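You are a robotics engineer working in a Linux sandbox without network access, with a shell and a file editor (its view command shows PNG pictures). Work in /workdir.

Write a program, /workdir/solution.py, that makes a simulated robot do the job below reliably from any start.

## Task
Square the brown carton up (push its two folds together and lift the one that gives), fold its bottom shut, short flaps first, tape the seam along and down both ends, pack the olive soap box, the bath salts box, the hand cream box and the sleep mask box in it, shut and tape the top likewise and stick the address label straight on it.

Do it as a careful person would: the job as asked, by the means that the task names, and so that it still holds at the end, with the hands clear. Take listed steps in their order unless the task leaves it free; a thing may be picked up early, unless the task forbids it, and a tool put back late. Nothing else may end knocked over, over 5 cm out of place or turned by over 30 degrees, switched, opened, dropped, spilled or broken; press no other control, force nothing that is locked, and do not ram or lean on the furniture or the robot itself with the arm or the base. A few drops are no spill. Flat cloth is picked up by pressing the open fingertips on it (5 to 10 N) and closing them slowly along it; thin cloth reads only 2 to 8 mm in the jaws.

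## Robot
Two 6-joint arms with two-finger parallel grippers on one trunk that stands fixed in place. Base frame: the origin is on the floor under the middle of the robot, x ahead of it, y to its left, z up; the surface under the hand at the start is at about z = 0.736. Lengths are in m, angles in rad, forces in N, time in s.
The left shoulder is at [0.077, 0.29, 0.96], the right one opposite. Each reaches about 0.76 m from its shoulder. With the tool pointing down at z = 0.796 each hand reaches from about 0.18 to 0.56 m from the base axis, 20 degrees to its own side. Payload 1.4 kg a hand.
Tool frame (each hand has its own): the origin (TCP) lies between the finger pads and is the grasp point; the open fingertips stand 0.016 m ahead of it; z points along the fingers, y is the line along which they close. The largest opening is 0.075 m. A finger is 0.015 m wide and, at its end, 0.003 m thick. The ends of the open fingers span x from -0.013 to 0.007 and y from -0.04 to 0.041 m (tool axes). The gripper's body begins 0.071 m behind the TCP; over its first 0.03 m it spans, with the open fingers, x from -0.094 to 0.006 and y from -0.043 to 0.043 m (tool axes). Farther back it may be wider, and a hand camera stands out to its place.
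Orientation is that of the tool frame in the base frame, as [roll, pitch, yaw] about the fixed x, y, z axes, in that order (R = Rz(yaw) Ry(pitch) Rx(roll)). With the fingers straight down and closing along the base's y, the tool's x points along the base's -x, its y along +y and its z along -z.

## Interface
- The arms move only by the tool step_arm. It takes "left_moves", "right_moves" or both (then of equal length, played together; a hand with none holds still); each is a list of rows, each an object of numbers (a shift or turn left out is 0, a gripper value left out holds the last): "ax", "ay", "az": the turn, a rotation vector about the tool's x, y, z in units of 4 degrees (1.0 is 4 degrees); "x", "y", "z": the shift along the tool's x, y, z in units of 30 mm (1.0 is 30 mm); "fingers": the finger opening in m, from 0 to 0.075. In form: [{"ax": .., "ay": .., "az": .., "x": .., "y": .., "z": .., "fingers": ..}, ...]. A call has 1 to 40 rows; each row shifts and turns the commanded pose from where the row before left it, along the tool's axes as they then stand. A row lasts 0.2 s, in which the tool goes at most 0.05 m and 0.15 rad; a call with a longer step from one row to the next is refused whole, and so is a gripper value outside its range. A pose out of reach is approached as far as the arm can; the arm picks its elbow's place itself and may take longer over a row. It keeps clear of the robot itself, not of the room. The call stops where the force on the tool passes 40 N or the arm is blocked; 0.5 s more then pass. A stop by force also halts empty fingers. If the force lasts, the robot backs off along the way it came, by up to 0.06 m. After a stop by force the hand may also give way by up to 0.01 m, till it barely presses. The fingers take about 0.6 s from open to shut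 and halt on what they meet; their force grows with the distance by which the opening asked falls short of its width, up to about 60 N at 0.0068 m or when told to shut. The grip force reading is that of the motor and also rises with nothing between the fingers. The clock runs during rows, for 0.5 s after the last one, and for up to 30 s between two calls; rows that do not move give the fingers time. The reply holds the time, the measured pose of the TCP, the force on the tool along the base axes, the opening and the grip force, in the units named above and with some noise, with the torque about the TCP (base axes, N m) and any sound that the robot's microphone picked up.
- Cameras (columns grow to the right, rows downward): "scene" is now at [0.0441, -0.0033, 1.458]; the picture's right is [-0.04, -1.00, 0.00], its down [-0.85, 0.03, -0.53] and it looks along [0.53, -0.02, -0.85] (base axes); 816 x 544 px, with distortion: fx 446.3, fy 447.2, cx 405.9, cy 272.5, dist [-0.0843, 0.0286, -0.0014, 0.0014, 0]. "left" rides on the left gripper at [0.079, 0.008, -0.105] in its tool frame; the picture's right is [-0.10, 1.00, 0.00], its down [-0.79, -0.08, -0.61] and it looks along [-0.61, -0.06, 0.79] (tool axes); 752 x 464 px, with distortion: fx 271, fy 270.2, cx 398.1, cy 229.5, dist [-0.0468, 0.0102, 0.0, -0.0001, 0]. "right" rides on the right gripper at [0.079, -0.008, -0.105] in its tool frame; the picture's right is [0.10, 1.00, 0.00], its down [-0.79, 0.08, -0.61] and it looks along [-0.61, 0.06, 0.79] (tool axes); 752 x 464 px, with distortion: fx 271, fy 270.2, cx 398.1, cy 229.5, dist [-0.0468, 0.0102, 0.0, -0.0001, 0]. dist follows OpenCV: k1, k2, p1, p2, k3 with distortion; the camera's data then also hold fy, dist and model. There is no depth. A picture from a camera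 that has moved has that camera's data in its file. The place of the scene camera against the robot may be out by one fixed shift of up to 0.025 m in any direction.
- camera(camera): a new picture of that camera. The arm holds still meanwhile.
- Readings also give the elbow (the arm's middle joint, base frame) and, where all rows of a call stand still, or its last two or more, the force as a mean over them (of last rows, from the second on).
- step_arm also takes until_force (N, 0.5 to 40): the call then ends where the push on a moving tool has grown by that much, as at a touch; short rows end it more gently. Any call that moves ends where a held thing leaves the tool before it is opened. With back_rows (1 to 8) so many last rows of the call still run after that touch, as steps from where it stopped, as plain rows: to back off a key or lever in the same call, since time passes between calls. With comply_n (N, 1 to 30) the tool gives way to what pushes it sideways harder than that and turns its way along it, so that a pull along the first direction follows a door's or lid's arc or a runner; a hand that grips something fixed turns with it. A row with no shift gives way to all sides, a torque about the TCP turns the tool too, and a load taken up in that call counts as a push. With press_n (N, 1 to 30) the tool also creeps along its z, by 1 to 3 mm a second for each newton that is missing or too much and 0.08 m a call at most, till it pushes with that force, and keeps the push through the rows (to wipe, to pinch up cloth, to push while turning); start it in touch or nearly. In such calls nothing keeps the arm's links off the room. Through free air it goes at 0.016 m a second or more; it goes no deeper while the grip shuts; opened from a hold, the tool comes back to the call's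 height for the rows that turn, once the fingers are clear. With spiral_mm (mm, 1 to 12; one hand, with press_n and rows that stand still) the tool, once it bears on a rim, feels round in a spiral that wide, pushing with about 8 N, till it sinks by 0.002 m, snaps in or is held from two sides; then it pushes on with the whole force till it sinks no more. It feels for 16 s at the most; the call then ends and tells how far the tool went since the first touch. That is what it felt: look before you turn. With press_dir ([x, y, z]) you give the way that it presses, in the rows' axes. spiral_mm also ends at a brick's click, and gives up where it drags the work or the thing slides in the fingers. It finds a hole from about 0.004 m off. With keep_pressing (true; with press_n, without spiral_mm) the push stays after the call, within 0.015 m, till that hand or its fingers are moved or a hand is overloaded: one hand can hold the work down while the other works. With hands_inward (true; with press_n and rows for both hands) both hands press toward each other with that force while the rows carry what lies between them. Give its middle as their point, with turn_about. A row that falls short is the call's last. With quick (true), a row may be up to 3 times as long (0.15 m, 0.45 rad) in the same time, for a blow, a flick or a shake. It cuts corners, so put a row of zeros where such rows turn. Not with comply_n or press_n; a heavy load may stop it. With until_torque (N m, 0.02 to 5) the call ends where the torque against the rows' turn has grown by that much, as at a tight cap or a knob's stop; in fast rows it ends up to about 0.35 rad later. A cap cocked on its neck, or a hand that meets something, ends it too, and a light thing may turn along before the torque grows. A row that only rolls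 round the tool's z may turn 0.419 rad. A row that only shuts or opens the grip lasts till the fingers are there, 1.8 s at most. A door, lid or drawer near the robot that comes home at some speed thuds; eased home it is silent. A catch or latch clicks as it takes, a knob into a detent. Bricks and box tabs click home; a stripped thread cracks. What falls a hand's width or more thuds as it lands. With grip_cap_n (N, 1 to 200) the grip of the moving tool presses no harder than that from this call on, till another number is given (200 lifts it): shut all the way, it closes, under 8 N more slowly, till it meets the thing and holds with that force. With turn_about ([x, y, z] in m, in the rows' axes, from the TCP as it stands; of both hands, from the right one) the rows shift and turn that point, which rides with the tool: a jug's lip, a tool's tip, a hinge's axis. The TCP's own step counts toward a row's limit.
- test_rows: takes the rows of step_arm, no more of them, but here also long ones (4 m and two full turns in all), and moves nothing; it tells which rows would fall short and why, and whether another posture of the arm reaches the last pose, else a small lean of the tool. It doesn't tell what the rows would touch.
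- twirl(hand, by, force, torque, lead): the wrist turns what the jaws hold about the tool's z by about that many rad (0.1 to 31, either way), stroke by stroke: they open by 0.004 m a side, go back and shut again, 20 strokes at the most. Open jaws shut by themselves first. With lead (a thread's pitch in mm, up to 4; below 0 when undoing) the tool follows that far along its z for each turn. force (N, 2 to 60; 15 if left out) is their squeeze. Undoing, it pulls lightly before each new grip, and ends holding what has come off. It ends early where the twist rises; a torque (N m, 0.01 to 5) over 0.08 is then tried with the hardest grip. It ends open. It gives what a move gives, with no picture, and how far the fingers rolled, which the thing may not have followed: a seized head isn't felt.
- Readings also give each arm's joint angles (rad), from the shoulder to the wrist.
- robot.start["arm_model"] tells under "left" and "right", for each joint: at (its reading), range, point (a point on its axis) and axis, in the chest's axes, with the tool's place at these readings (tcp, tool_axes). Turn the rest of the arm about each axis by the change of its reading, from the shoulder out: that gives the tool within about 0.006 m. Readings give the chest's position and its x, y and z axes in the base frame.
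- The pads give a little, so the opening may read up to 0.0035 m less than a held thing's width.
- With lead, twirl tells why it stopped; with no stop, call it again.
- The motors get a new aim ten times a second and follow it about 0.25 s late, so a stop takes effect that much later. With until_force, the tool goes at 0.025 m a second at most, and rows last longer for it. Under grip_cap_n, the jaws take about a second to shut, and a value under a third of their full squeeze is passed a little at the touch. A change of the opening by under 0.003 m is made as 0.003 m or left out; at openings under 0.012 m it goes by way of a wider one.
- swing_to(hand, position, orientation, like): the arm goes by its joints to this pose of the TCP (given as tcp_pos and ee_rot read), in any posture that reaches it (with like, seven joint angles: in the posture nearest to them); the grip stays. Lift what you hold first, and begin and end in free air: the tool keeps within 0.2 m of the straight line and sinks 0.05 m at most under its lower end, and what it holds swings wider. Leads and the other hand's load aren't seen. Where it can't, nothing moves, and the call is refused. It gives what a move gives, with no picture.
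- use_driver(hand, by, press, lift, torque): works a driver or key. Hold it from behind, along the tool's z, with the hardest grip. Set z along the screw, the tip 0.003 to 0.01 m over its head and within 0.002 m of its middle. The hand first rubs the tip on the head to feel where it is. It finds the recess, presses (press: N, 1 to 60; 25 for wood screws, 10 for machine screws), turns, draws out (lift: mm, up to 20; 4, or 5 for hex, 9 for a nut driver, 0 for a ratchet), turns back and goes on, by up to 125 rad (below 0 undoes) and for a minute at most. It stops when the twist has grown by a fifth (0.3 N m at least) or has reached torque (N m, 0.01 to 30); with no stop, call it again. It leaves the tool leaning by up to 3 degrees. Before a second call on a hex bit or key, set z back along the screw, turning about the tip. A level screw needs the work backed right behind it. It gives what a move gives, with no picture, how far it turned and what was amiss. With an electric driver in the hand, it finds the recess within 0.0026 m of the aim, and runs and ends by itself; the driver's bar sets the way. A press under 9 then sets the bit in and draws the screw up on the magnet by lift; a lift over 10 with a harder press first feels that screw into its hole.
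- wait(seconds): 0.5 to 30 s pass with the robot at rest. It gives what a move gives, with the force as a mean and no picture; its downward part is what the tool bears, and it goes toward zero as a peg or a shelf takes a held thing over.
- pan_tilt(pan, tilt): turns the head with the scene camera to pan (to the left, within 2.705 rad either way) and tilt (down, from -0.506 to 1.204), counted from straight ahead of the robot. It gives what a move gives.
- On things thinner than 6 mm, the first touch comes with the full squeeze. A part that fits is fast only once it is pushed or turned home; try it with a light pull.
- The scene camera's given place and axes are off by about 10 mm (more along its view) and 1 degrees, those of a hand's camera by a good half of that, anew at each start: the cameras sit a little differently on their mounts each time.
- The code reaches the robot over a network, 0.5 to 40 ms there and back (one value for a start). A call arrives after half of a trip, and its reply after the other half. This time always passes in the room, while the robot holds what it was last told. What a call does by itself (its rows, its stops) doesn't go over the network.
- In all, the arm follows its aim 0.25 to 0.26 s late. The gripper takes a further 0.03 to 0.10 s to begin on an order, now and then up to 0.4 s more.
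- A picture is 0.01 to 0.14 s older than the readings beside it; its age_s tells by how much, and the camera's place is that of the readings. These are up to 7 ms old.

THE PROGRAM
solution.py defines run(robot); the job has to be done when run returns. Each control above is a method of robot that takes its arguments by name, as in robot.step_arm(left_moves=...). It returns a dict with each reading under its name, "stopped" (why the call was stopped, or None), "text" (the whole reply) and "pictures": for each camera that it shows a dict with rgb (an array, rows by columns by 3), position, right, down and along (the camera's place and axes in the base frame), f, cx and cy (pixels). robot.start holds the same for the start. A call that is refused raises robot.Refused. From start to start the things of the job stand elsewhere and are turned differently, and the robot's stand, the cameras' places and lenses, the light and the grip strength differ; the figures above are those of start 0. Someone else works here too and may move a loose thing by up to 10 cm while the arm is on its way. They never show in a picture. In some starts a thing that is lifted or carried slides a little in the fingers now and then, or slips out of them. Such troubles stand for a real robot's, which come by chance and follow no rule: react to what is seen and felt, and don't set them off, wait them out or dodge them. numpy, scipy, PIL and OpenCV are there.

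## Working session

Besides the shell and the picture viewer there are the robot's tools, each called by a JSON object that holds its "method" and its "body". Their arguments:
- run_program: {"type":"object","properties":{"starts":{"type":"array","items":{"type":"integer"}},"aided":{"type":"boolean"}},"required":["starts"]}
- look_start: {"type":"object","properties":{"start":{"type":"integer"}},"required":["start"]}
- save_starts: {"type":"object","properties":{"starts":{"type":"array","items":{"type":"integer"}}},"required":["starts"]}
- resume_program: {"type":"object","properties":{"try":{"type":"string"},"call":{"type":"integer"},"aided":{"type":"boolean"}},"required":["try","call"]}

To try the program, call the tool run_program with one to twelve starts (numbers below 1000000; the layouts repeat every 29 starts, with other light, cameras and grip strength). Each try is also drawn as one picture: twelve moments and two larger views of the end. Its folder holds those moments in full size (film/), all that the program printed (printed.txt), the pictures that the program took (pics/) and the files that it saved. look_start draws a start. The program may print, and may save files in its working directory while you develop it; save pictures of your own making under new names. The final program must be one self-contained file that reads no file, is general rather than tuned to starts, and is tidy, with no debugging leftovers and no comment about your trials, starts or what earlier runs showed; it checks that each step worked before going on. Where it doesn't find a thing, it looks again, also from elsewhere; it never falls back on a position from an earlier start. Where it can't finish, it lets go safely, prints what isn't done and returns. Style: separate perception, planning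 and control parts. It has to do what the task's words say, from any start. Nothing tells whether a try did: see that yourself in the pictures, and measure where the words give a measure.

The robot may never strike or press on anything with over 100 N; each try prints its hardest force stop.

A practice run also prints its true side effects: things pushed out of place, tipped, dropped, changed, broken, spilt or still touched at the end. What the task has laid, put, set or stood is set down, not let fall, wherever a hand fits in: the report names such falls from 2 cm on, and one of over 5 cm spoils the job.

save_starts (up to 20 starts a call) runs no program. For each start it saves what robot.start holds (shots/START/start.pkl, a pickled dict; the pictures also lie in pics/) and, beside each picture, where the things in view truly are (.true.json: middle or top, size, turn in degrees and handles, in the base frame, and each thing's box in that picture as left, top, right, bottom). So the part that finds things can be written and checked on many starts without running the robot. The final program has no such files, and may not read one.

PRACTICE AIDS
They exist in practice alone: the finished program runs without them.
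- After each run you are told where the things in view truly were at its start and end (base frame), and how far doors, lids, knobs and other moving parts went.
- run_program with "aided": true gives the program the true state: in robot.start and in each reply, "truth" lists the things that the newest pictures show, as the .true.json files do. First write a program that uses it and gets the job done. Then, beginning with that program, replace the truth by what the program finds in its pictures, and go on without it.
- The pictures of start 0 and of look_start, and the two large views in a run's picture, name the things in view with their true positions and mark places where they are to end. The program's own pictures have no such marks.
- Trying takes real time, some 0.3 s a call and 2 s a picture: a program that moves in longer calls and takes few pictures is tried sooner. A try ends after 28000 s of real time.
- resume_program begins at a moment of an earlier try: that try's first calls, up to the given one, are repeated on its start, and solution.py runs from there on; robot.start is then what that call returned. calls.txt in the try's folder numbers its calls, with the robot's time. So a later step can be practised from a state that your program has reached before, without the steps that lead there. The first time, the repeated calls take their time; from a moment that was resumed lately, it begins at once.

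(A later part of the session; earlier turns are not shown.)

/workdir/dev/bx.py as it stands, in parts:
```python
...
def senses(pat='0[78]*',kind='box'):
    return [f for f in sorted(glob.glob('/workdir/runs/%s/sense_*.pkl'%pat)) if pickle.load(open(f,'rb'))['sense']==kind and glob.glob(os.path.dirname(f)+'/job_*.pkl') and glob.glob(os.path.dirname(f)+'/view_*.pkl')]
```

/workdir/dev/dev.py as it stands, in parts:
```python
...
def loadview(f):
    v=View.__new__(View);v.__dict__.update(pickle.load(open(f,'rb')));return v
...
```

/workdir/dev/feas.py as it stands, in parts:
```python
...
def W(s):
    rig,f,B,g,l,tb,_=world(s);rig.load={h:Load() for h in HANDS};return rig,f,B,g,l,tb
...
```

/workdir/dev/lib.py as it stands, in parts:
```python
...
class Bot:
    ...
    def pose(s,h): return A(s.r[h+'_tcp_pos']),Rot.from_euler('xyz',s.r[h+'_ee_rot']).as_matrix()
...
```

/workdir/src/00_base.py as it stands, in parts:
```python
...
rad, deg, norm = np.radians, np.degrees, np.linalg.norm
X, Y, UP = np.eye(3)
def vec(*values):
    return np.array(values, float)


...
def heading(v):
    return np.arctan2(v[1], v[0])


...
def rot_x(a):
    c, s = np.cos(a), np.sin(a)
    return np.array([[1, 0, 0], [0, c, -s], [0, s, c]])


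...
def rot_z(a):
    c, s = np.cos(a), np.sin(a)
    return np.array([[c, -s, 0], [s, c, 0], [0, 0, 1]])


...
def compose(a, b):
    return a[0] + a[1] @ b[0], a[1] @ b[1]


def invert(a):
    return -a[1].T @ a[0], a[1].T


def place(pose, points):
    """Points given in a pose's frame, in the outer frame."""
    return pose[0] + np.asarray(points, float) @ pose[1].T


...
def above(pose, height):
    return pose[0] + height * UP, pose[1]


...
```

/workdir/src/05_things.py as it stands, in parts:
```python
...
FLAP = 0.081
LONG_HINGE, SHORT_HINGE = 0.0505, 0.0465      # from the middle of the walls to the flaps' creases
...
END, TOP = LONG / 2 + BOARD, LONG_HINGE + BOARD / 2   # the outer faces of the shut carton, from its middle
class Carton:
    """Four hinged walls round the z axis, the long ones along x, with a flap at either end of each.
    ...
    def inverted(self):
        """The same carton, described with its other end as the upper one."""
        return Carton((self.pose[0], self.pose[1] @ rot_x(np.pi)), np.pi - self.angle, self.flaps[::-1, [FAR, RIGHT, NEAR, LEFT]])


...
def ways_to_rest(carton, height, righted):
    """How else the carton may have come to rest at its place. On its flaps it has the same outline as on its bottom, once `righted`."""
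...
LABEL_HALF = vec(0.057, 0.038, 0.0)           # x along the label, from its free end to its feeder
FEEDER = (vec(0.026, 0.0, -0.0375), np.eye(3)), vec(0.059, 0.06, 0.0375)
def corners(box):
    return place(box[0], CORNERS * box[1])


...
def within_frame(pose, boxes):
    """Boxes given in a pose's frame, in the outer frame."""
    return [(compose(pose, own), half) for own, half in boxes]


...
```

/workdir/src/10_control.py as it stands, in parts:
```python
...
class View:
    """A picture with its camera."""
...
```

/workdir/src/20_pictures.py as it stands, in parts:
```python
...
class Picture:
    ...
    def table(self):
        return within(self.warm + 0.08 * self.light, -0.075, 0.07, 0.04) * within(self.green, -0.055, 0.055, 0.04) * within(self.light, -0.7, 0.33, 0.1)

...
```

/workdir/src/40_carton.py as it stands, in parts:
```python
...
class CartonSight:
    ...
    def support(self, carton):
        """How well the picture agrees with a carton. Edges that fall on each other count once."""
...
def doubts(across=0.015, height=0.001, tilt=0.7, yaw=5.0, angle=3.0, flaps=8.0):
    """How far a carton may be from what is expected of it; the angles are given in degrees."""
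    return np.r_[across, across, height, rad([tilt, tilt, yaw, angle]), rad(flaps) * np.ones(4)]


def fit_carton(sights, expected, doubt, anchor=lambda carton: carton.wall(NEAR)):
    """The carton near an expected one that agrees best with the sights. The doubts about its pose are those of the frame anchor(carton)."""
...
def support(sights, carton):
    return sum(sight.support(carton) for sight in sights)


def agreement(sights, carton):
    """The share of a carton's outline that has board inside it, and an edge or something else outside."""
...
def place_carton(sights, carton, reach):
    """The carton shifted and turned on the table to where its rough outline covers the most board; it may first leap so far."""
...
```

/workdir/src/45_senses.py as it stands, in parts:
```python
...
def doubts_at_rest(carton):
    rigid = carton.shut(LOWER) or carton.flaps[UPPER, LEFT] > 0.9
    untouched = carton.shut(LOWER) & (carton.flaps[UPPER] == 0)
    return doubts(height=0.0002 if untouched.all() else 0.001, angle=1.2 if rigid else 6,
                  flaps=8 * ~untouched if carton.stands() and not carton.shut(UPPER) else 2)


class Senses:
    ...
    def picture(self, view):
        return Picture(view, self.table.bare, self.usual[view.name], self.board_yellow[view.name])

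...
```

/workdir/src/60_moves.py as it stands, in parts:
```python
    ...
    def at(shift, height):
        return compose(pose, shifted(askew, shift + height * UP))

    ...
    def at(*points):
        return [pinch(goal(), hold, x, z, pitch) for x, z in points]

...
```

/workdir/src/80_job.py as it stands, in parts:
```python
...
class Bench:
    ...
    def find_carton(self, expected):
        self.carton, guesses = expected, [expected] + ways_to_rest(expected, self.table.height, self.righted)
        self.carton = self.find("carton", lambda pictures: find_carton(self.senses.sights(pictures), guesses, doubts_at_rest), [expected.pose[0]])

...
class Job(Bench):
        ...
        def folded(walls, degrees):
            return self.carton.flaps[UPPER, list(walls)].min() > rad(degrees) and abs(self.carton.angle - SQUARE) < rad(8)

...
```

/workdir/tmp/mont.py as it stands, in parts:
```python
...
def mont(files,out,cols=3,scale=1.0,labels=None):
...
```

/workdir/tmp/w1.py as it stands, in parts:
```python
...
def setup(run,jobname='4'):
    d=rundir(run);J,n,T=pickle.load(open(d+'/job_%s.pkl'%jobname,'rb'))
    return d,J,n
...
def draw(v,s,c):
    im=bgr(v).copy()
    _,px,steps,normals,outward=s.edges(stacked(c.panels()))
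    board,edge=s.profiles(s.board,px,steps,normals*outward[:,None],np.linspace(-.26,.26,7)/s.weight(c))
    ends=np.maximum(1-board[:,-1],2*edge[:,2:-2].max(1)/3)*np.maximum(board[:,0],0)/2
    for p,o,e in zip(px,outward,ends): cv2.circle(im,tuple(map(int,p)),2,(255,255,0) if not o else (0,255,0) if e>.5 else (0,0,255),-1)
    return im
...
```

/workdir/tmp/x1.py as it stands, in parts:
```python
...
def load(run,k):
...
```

```bash
cd /workdir; cat > tmp/x3.py <<'E'
import sys,copy,json;sys.path.insert(0,'/workdir/tmp')
from w1 import *
from PIL import Image
d,J,n=setup('135_start336','w');W={v.name:v for v in (loadview(d+'/view_%04d.pkl'%k) for k in (55,56,57))}
def view(k):
    f=glob.glob('/workdir/runs/134_start336/pics/%03d_*.png'%k)[0];name=os.path.basename(f)[4:-4]
    p=json.load(open(f[:-3]+'json'));p['rgb']=np.array(Image.open(f).convert('RGB'))
    t=View(name,p,None,None,None).told;v=copy.copy(W[name]);v.rgb=p['rgb'];v.pose=compose(t,compose(invert(v.told),v.pose));return v
def sights(k): return J.senses.sights([J.senses.picture(view(k+i)) for i in range(3)])
def show(c): return '%s yaw %.0f z%s th%.0f %s'%(np.round(c.pose[0],3),deg(heading(c.pose[1][:,0])),np.round(c.pose[1][:,2],2),deg(c.angle),np.round(deg(c.flaps)).astype(int).ravel())
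H=J.table.height;spot=(vec(.41,-.19,H),rot_z(rad(-98)))
up=Carton(above(spot,LONG_HINGE+FLAP)).folded(range(4),90).inverted().at(above(spot,TOP))
if __name__=='__main__':
  ims=[]
  for k in (410,427,495,533):
    S=sights(k);c0=place_carton(S,up,0)
    for name,db in (('fixed',doubts_at_rest(up)),('free',doubts(height=.0002,angle=1.2,flaps=8))):
        c=fit_carton(S,c0,db);print(k,name,show(c),'ag %.2f'%agreement(S,c),[round(float(agreement([s],c)),2) for s in S],round(support(S,c)))
        if k==410: ims+=[draw(s.view,s,c) for s in S]
    r=find_carton(S,[up]+ways_to_rest(up,H,True),doubts_at_rest);print('   found',r and show(r),r and round(agreement(S,r),2))
  S=sights(371);st=ways_to_rest(up,H,False)[-1];r=find_carton(S,[st]+ways_to_rest(st,H,False),doubts_at_rest);print(371,r and show(r),r and round(agreement(S,r),2))
  mont(ims,'/workdir/tmp/m1.png',3,1,list(range(6)))
E
time OMP_NUM_THREADS=1 python3 tmp/x3.py; sed -n 11,20p tmp/w1.py; grep -n "flaps\[" src/5*.py src/6*.py src/7*.py; grep -n "\.flap(" src/5*.py src/6*.py src/7*.py | head -40
```

```text
410 fixed [ 0.394 -0.192  0.797] yaw -103 z[-0.08  0.03  1.  ] th90 [ 0  0  0  0 90 90 90 90] ag 0.21 [0.29, 0.16, 0.16] 2928
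410 free [ 0.402 -0.201  0.794] yaw -100 z[-0.04  0.    1.  ] th90 [-22   3  14 -12  90  90  90  90] ag 0.38 [0.48, 0.22, 0.48] 3295
   found None None
427 fixed [ 0.386 -0.189  0.796] yaw -102 z[-0.07  0.02  1.  ] th90 [ 0  0  0  0 90 90 90 90] ag 0.30 [0.52, 0.12, 0.28] 2954
427 free [ 0.402 -0.202  0.794] yaw -100 z[-0.04  0.01  1.  ] th90 [-23   3  14 -12  90  90  90  90] ag 0.37 [0.47, 0.2, 0.51] 3252
   found None None
495 fixed [ 0.386 -0.189  0.796] yaw -102 z[-0.07  0.02  1.  ] th90 [ 0  0  0  0 90 90 90 90] ag 0.28 [0.52, 0.11, 0.25] 2929
495 free [ 0.401 -0.201  0.794] yaw -100 z[-0.04  0.01  1.  ] th90 [-22   3  14 -11  90  90  90  90] ag 0.38 [0.48, 0.19, 0.51] 3242
   found None None
533 fixed [ 0.386 -0.188  0.796] yaw -102 z[-0.07  0.02  1.  ] th90 [ 0  0  0  0 90 90 90 90] ag 0.28 [0.52, 0.12, 0.24] 2967
533 free [ 0.402 -0.201  0.794] yaw -100 z[-0.04  0.    1.  ] th90 [-23   2  14 -11  90  90  90  90] ag 0.38 [0.48, 0.21, 0.49] 3261
   found None None
371 [ 0.4   -0.178  0.869] yaw -81 z[0. 0. 1.] th89 [90 90 89 90  0  0  0  0] 0.89
def draw(v,s,c):
    im=bgr(v).copy()
    _,px,steps,normals,outward=s.edges(stacked(c.panels()))
    board,edge=s.profiles(s.board,px,steps,normals*outward[:,None],np.linspace(-.26,.26,7)/s.weight(c))
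    ends=np.maximum(1-board[:,-1],2*edge[:,2:-2].max(1)/3)*np.maximum(board[:,0],0)/2
    for p,o,e in zip(px,outward,ends): cv2.circle(im,tuple(map(int,p)),2,(255,255,0) if not o else (0,255,0) if e>.5 else (0,0,255),-1)
    return im
if __name__=='__main__':
    import aid
    d,J,n=setup('132_start332');S,V,P,Si=sense(d,J,n);ims=[]
src/60_moves.py:228:    upright = carton.flaps[UPPER, LEFT] < rad(20)
src/60_moves.py:231:        first = deg(carton.flaps[UPPER, LEFT])
src/60_moves.py:256:    last = min(deepest, 120) - upright * deg(carton.flaps[UPPER, LEFT])
src/60_moves.py:276:    first, held = deg(carton.flaps[UPPER]), {}     # a hand that holds the carton goes by how it was seen before the grip
src/60_moves.py:279:        return long_flap_grip(held.get(hand, carton), hand, tilt[hand], deg(carton.flaps[UPPER, SIDE_WALL[hand]]) if angle is None else angle, force)
src/60_moves.py:282:        R = grip(hand, deg(carton.flaps[UPPER, SIDE_WALL[hand]]) + twist)[1]
src/60_moves.py:521:    between = FLAP * np.sin(do.see("carton", carton).flaps[UPPER, list(SIDES)]) @ (0.5, -0.5)
src/60_moves.py:642:        ways = [partial(shift_open, wall=wall) for wall in range(4) if carton.flaps[UPPER, wall] < rad(62 if wall in SIDES else 30)]
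src/60_moves.py:151:    do.travel(0.05, left=shifted(compose(carton.flap(LEFT), own), 0.025 * outward + 0.005 * UP))
src/60_moves.py:153:    first = compose(carton.flap(LEFT), own)
src/60_moves.py:163:    held = Carton(aloft, rad(do.choose(38, 50, 65))).flap(LEFT)
src/60_moves.py:167:        hanging = hanging.moved(hanging.flap(LEFT), blend(lifted, held, t))
src/60_moves.py:172:    second = compose(hanging.flap(RIGHT), grips["right"])
src/60_moves.py:180:        do.move(0.015, hold=hold, **{hand: compose(carton.flap(END_WALL[hand]), grips[hand]) for hand in HANDS})
src/60_moves.py:191:    carried, down = (compose(carton.flap(RIGHT, UPPER, rad(angle)), grips["right"]) for angle in (-12, -4))
src/60_moves.py:194:    do.move(0.02, left=backed(compose(aloft.flap(LEFT), grips["left"]), 0.06))
src/60_moves.py:214:    return touching(carton.flap(END_WALL[hand], UPPER, rad(angle)), (along, -BOARD / 2, radius), R, force * Y, at)
src/60_moves.py:237:        return {"left": left, "right": bearing(compose(carton.flap(RIGHT), grip), left)}
src/60_moves.py:270:    return pushing(compose(carton.flap(SIDE_WALL[hand], UPPER, rad(angle)), grip), -force * UP)
src/60_moves.py:363:        return {hand: touching(carton.flap(SIDE_WALL[hand], UPPER, rad(angle)), (-0.045, -BOARD / 2, 0.06), R[hand], force * Y) for hand in HANDS}
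src/60_moves.py:624:        return compose(carton.flap(wall), own)
real	0m20.544s
user	0m20.466s
sys	0m0.076s
```

View /workdir/tmp/m1.png

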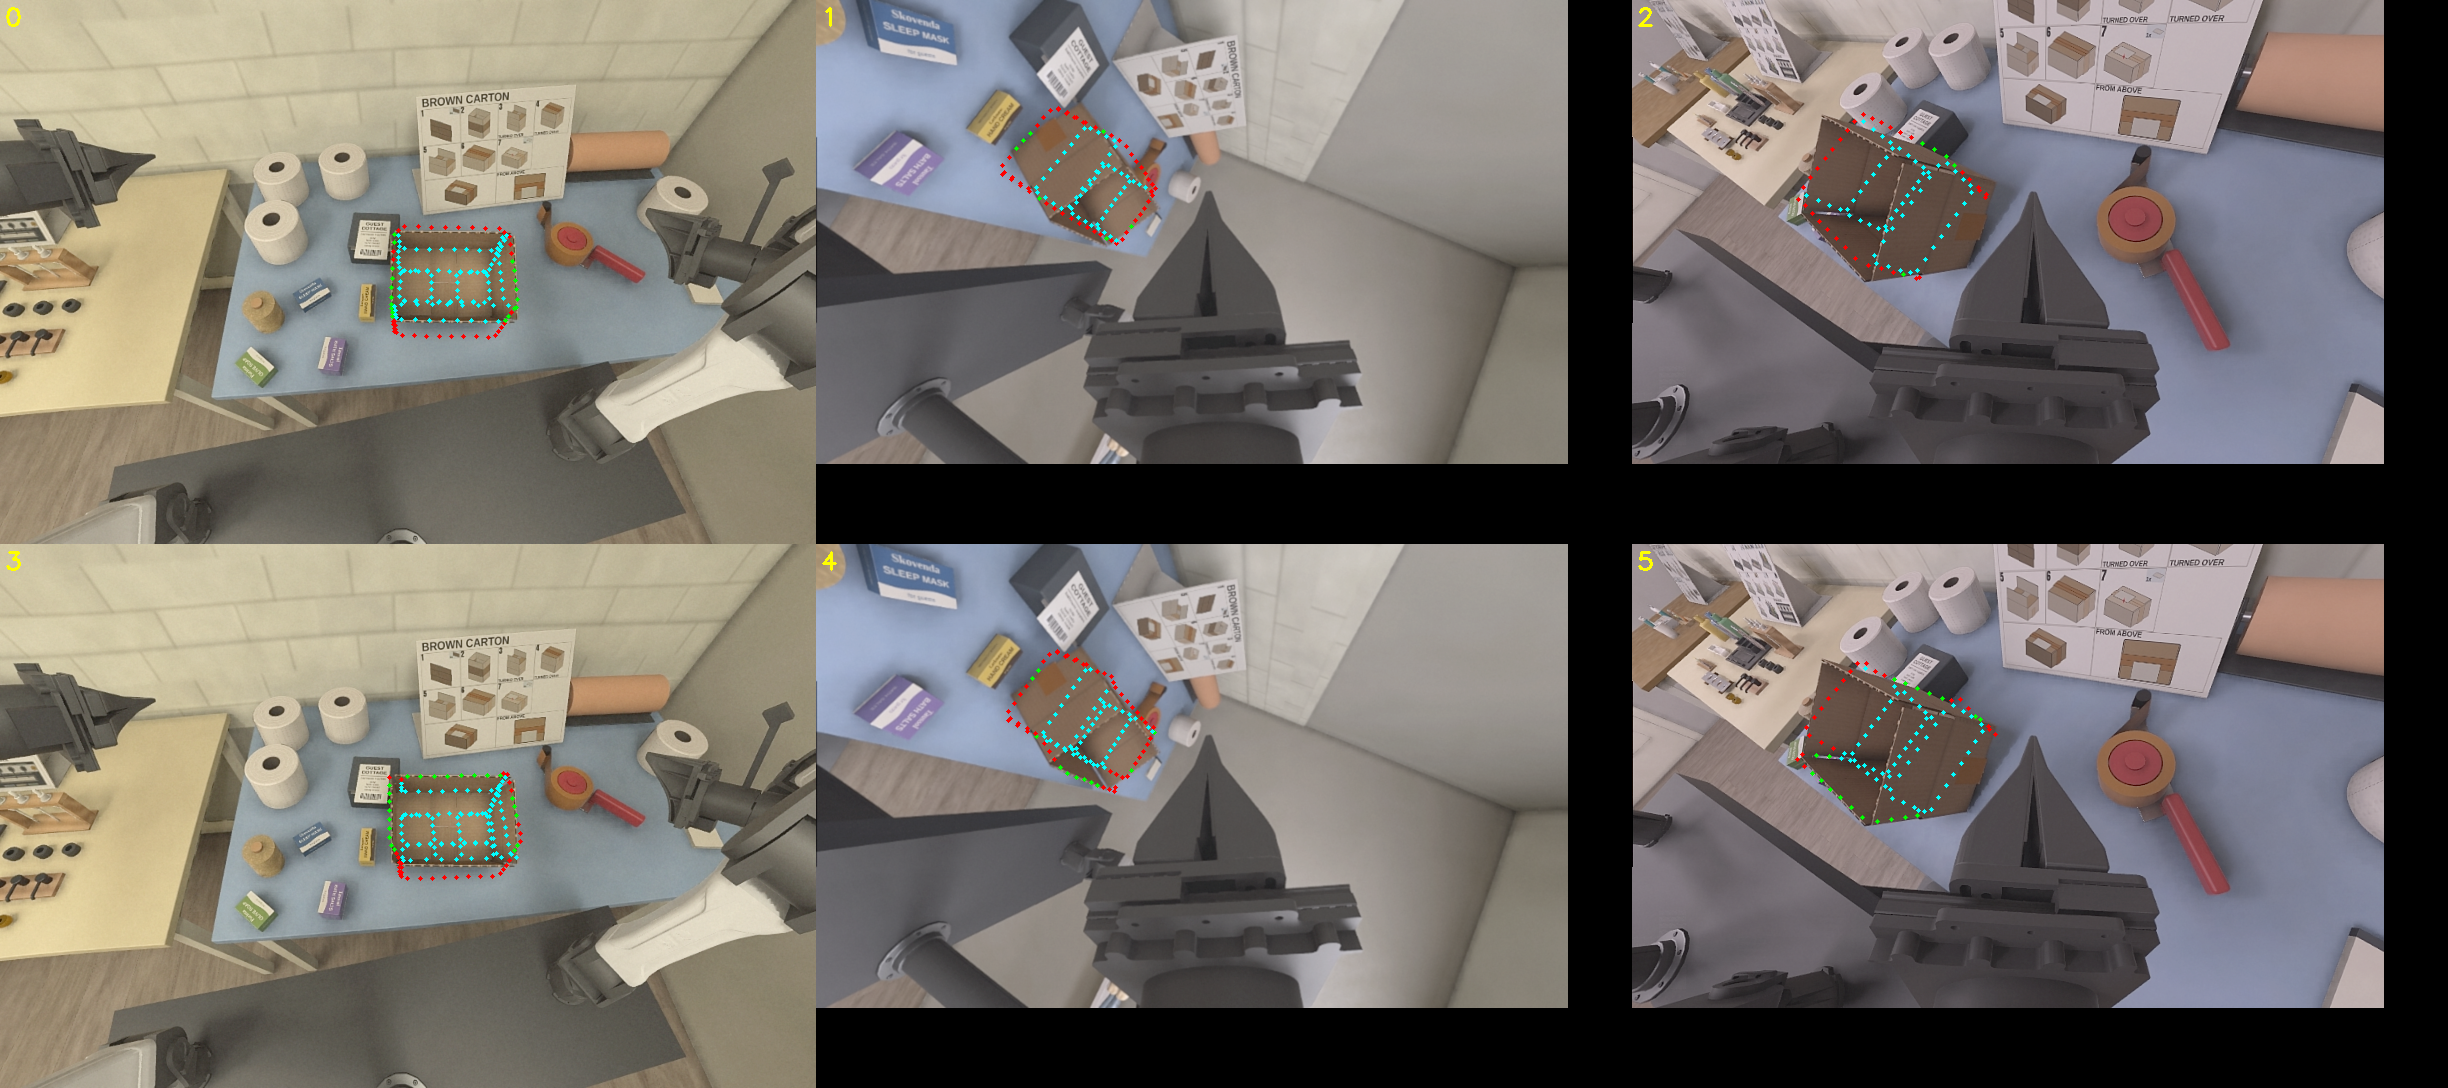

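```bash
cd /workdir; cat > tmp/x4.py <<'E'
import sys;sys.path.insert(0,'/workdir/tmp')
from x3 import *
ims=[]
F=within_frame(J.label,[FEEDER])[0];print('feeder corners',np.round(corners(F),3).tolist());print('label',np.round(corners((J.label,LABEL_HALF))[::2],3).tolist())
for k in (410,533):
    S=sights(k);c=place_carton(S,up,0);c=c.at(compose(c.pose,(.02*UP,rot_x(rad(15)))))
    for _ in range(3): c=fit_carton(S,c,doubts(height=.015,tilt=8,angle=1.2,flaps=0))
    print(k,show(c),'ag %.2f'%agreement(S,c),round(support(S,c)),'tilt %.1f'%deg(np.arccos(c.pose[1][2,2])))
    print('  bottom corners',np.round(place(c.pose,[(x*END,y*.084,-TOP) for x in (-1,1) for y in (-1,1)]),3).tolist())
    if k==410: ims+=[draw(s.view,s,c) for s in S]
S=sights(390);g=ways_to_rest(up.at((up.pose[0],rot_z(rad(-88)))),H,False);r=find_carton(S,g,doubts_at_rest);print(390,show(r),agreement(S,r))
crops=[(330,190,560,360),(150,40,380,260),(150,70,400,300)]
A=[cv2.resize(im[c[1]:c[3],c[0]:c[2]],(600,500)) for im,c in zip(ims,crops)]
for k in range(413,425):
    f=glob.glob('/workdir/runs/134_start336/pics/%03d_*.png'%k)
    if f and 'scene' not in f[0]: A.append(cv2.resize(cv2.imread(f[0])[:,80:640],(600,500)))
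mont(A,'/workdir/tmp/m1.png',3,1,list(range(len(A))))
E
time OMP_NUM_THREADS=1 python3 tmp/x4.py; grep -n "CARTON_BALLS\|^FEET" src/*.py | head; grep -n "def fit_in" -A10 src/*.py; grep -n "^def spot" -A8 src/60_moves.py
```

```text
feeder corners [[0.519, -0.102, 0.738], [0.519, -0.102, 0.813], [0.549, 0.014, 0.738], [0.549, 0.014, 0.813], [0.634, -0.131, 0.738], [0.634, -0.131, 0.813], [0.663, -0.015, 0.738], [0.663, -0.015, 0.813]]
label [[0.502, -0.075, 0.813], [0.52, -0.001, 0.813], [0.612, -0.103, 0.813], [0.631, -0.029, 0.813]]
410 [ 0.413 -0.192  0.816] yaw -102 z[-0.43  0.09  0.9 ] th92 [ 0  0  0  0 90 90 90 90] ag 0.90 4184 tilt 26.3
  bottom corners [[0.387, -0.069, 0.732], [0.534, -0.102, 0.806], [0.338, -0.292, 0.732], [0.485, -0.325, 0.806]]
533 [ 0.413 -0.191  0.818] yaw -102 z[-0.43  0.1   0.9 ] th92 [ 0  0  0  0 90 90 90 90] ag 0.90 4156 tilt 26.4
  bottom corners [[0.387, -0.069, 0.733], [0.534, -0.101, 0.808], [0.338, -0.292, 0.733], [0.485, -0.324, 0.808]]
390 [ 0.396 -0.167  0.821] yaw -91 z[ 1.   -0.02  0.  ] th89 [90 90 89 90  0  0  0  0] 0.7957810382729016
src/60_moves.py:9:CARTON_BALLS, HANGING_BALLS = filling((0.122, 0.092, 0.0), 0.03), filling((0.15, 0.085, LONG_HINGE + FLAP), 0.03)
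src/60_moves.py:11:FEET = CORNERS[::2] * (0.1, 0.07, 0.0)
src/60_moves.py:252:    do.fit_in(carton.pose, CARTON_BALLS, FEET)
src/60_moves.py:341:        do.fit_in(carton.pose, CARTON_BALLS if carton.angle > rad(84) else SKEWED_BALLS, FEET)
src/60_moves.py:590:    do.fit_in(above(goal, 0.03), CARTON_BALLS, FEET)
src/60_moves.py:591:    do.fit_in((place(carton.pose, -0.045 * UP), goal[1]), CARTON_BALLS, [(0.0, 0.05, 0.0)])
src/60_moves.py:612:        do.fit_in(pose, CARTON_BALLS, FEET)
src/55_rehearse.py:40:    def fit_in(self, pose, balls, feet=()):
src/55_rehearse.py-41-        """Name a pose of the work in which its balls must be clear of the things and its feet on the table."""
src/55_rehearse.py-42-
src/55_rehearse.py-43-
src/55_rehearse.py-44-class Rehearsal(Actor):
src/55_rehearse.py-45-    """Plays a manoeuvre in the mind. `seen` holds what its first looks showed; what came before them is done with."""
src/55_rehearse.py-46-
src/55_rehearse.py-47-    def __init__(self, space, chosen, seen, memory):
src/55_rehearse.py-48-        super().__init__(chosen)
src/55_rehearse.py-49-        self.space, self.seen, self.memory = space, list(seen), memory
src/55_rehearse.py-50-        self.free, self.eases, self.own_count = [], [], None
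--
src/55_rehearse.py:100:    def fit_in(self, pose, balls, feet=()):
src/55_rehearse.py-101-        pose = above(pose, self.space.table.height + 0.02 - pose[0][2]) if len(feet) else pose
src/55_rehearse.py-102-        self.mind(self.space.clearance(place(pose, balls[:, :3]), balls[:, 3], sideways=len(feet) > 0),
src/55_rehearse.py-103-                  *self.space.table.inset(place(pose, np.reshape(feet, (-1, 3)))))
src/55_rehearse.py-104-
src/55_rehearse.py-105-    def travel(self, fingers=None, **poses):
src/55_rehearse.py-106-        for hand, pose in poses.items():
src/55_rehearse.py-107-            self.widths[hand] = self.widths[hand] if fingers is None else fingers
src/55_rehearse.py-108-            self.reach({hand: pose})
src/55_rehearse.py-109-
src/55_rehearse.py-110-    def rest(self, *hands):
24:def spot(do, height, *yaws):
25-    """A level pose between the arms, for the carton."""
26-    return vec(do.choose(0.3, 0.42, 0.62), do.choose(-0.32, -0.16, 0.0), height), rot_z(rad(do.choose(*yaws)))
27-
28-
29-def load_of(grip, balls, weight, centre=(0.0, 0.0, 0.0), point=None):
30-    """The load of a hand whose pose is `grip` in the frame of the thing that it holds."""
31-    return Load(np.column_stack([local(grip, balls[:, :3]), balls[:, 3]]), weight, local(grip, centre), TIP if point is None else local(grip, point))
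32-
real	0m1.634s
user	0m1.506s
sys	0m0.107s
```

View /workdir/tmp/m1.png

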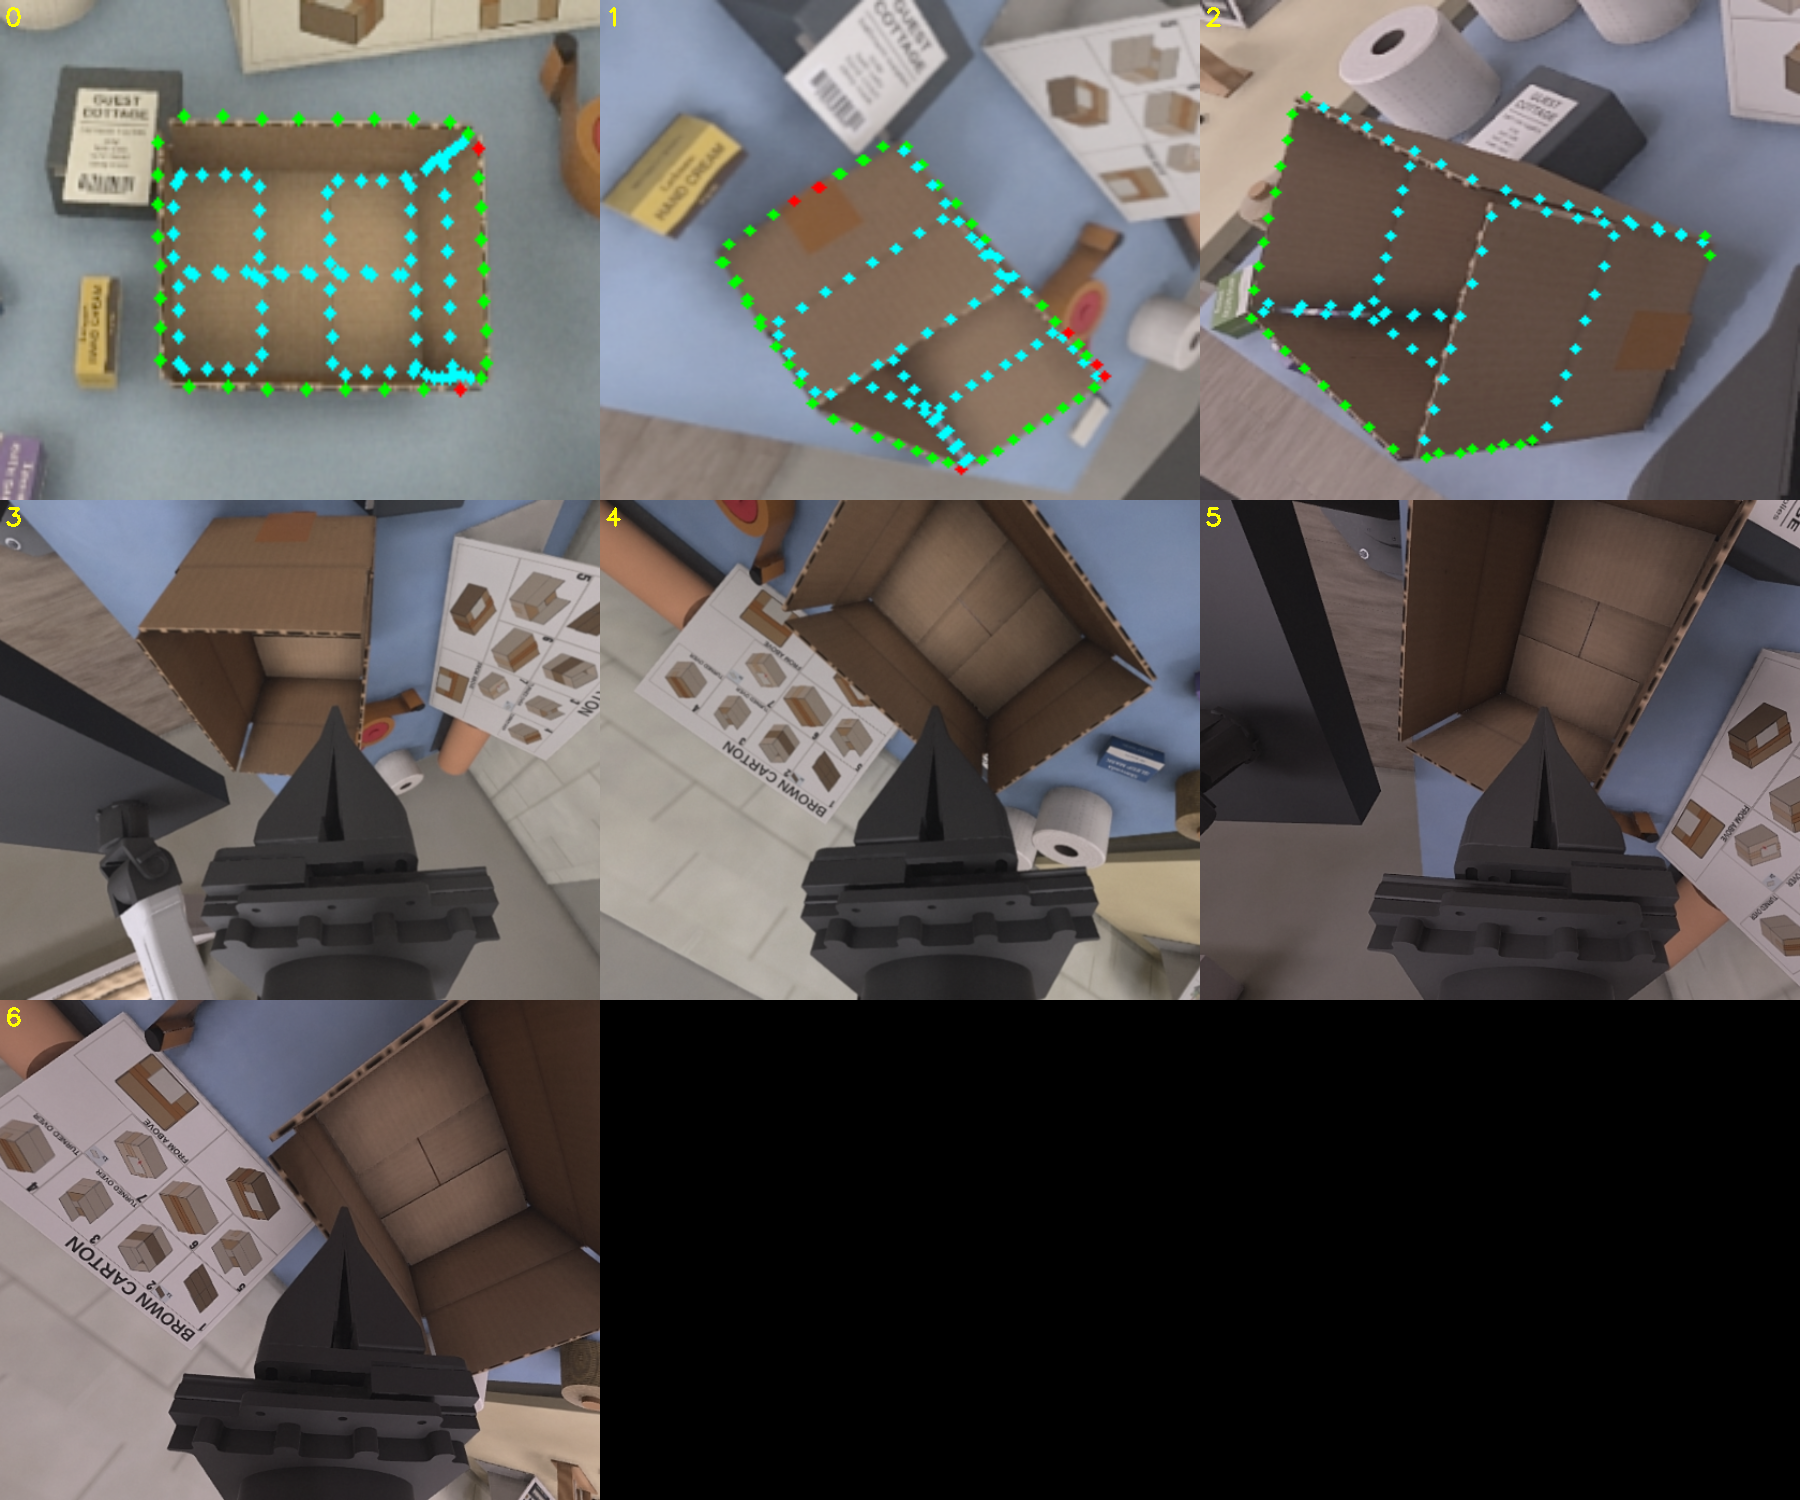

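```bash
cd /workdir; nproc; cat dev/feas.py | head -60; grep -ln "lay_down" tmp/*.py | xargs ls -t | head -2 | xargs tail -n 30; grep -n "def shifted" -A3 src/00_base.py; grep -n "def filling" -A8 src/*.py; grep -n "^TIGHT" src/*.py; grep -n "def best_plan" -A25 src/*.py | cut -d- -f3-; for s in 334 344; do stat -c '%y %n' runs/134_start$s/solution.py runs/134_start$s/film.png; done; ls -lt --time-style=full-iso runs/134_*/film.png | awk '{print $7,$9}'
```

```text
2
from dev import *
import time
from data import pmap
from wmap import world,wmap
def W(s):
    rig,f,B,g,l,tb,_=world(s);rig.load={h:Load() for h in HANDS};return rig,f,B,g,l,tb
NAMES='J1 J2 J3 J4 J5 J6 reach things self table work'.split()
def worst(plan,n=2):
    "the tightest places of a plan"
    import traceback
    R=sol.Rehearsal;tags={};r0,m0=R.reach,R.mind
    def where(): return next(('%s:%d'%(fr.name,fr.lineno) for fr in traceback.extract_stack()[::-1] if '60_moves' in fr.filename and fr.name!='roll'),'')
    def reach(s,poses,parts=1): tags[len(s.eases)]=(where(),[h[0]+'.'+k for h in poses for k in NAMES]+['arms']);r0(s,poses,parts)
    def mind(s,*e): tags[len(s.eases)]=(where(),['fit']+['foot']*20);m0(s,*e)
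    R.reach,R.mind=reach,mind
    try: E=plan.rehearse().eases
    finally: R.reach,R.mind=r0,m0
    L=sorted((e.min(),tags[i][0]+' '+tags[i][1][e.argmin()]) for i,e in enumerate(E));o={}
    for e,t in L: o.setdefault(t,e)
    return ', '.join('%.0f %s'%(e*1000,t) for t,e in list(o.items())[:n] if e<.004 or t==L[0][1])
def xy(p): return '(%.2f %.2f %.0f)'%(*p[0][:2],deg(heading(p[1][:,0])))
def result(plan): return plan.manoeuvre(Rehearsal(plan.space,plan.chosen,plan.seen,plan.memory))
def solve(rig,tb,boxes,*ms,**k):
    t=time.process_time();p=best_plan(Space(rig,tb,boxes),ms,**k);p.t=time.process_time()-t;p.txt='%s [%.0fs]'%(worst(p),p.t);return p
def brief(r):
    try: return xy(r.pose if isinstance(r,Carton) else r[0] if isinstance(r[0],tuple) else r)
    except Exception: return ''
def pairs(plan,n=4):
    "the tightest ball-work pairs"
    R=sol.Rehearsal;r0=R.room;L={}
    def room(s,h,pose):
        o=r0(s,h,pose);c,r=o[1][0];k=len(s.loads[h].balls);g=box_gaps(s.work,c)-r
        for b,i in zip(*np.nonzero(g<.004)):
            i2=i-k
            if i2>=0 and not(i2<20 and FINGER_BALLS[i2%10,2]>-.02): L[int(i2),int(b)]=min(L.get((i2,b),1),g[b,i])
        return o
    R.room=room
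    try: plan.rehearse()
    finally: R.room=r0
    return ['ball%d box%d %.0f'%(*k,v*1000) for k,v in sorted(L.items(),key=lambda t:t[1])[:n]]
==> tmp <==

==> solution.py <==
        near(self.gun, self.senses.gun_home, "tape gun")

    def steps(self):
        return [("finding the things", self.survey), ("squaring the carton up", self.square_up),
                ("shutting and taping the bottom", self.seal), ("turning the carton over", self.turn_over),
                *(("packing the " + name, partial(self.pack, name)) for name in GOODS),
                ("shutting and taping the top", self.seal), ("sticking the label on", self.stick_label),
                ("putting the tape gun back", self.return_gun)]

    def carry_out(self, name, step):
        """Try a step until it is done; gives whether it is."""
        for self.attempt in range(ATTEMPTS):
            try:
                if self.attempt and self.carton:
                    self.find_all()
                    self.right_gun()
                step()
                return True
            except Unfinished as trouble:
                print("Trouble with %s: %s." % (name, trouble))
        return False


def run(robot):
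    rig = Rig(robot)
    job = Job(rig, Senses(rig))
    undone = list(itertools.dropwhile(lambda step: job.carry_out(*step), job.steps()))
    if len(undone) > 1 and job.senses.gun_home and job.carry_out(*undone[-1]):
        undone.pop()
    print("Not done: %s." % ", ".join(name for name, _ in undone) if undone else "All done.")
96:def shifted(pose, by):
97-    return (pose[0] + by,) + pose[1:]
98-
99-
src/50_plan.py:19:def filling(halves, radius):
src/50_plan.py-20-    """Balls (x, y, z, radius) that fill a box round the origin."""
src/50_plan.py-21-    axes = [np.linspace(-half, half, 1 + int(np.ceil(half / max(0.8 * radius, 0.01)))) for half in np.maximum(np.subtract(halves, radius), 0)]
src/50_plan.py-22-    return np.array(list(itertools.product(*axes, [radius])))
src/50_plan.py-23-
src/50_plan.py-24-
src/50_plan.py-25-def arms_apart(*postures):
src/50_plan.py-26-    """By how much the two arms are farther apart than they must be."""
src/50_plan.py-27-    return min((cdist(a[0], b[0]) - b[1] - a[1][:, None]).min() - least for a, b, least in zip(*postures, (0.008, GUARD)))
src/55_rehearse.py:200:def best_plan(space, manoeuvres, attempts=1, wanted=TIGHT, hints=()):
    """The plan for one of some manoeuvres that has room enough, else for that with the most. Hints are earlier choices."""
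    plans = [max((Plan(space, manoeuvre, chosen) for chosen in ({}, hints)), key=lambda plan: min(plan.ease(), wanted)) for manoeuvre in manoeuvres]
    if not plans:
        raise Unfinished("there is no room for it")
    for attempt, plan in itertools.product(range(attempts), sorted(plans, key=lambda plan: -min(plan.ease(), -ROOMY))):
        if (HOPELESS if attempt else -np.inf) < plan.ease() < ROOMY:
            plan.improve(attempt)
        if plan.ease() > wanted:
            return plan
    return max(plans, key=Plan.ease)
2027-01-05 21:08:31.004244948 +0000 runs/134_start334/solution.py
1970-01-01 00:00:00.000000000 +0000 runs/134_start334/film.png
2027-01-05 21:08:30.634076110 +0000 runs/134_start344/solution.py
1970-01-01 00:00:00.000000000 +0000 runs/134_start344/film.png
00:00:00.000000000 runs/134_start334/film.png
00:00:00.000000000 runs/134_start335/film.png
00:00:00.000000000 runs/134_start336/film.png
00:00:00.000000000 runs/134_start337/film.png
00:00:00.000000000 runs/134_start338/film.png
00:00:00.000000000 runs/134_start339/film.png
00:00:00.000000000 runs/134_start340/film.png
00:00:00.000000000 runs/134_start341/film.png
00:00:00.000000000 runs/134_start342/film.png
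00:00:00.000000000 runs/134_start343/film.png
00:00:00.000000000 runs/134_start344/film.png
00:00:00.000000000 runs/134_start506/film.png
tail: error reading 'tmp': Is a directory
```

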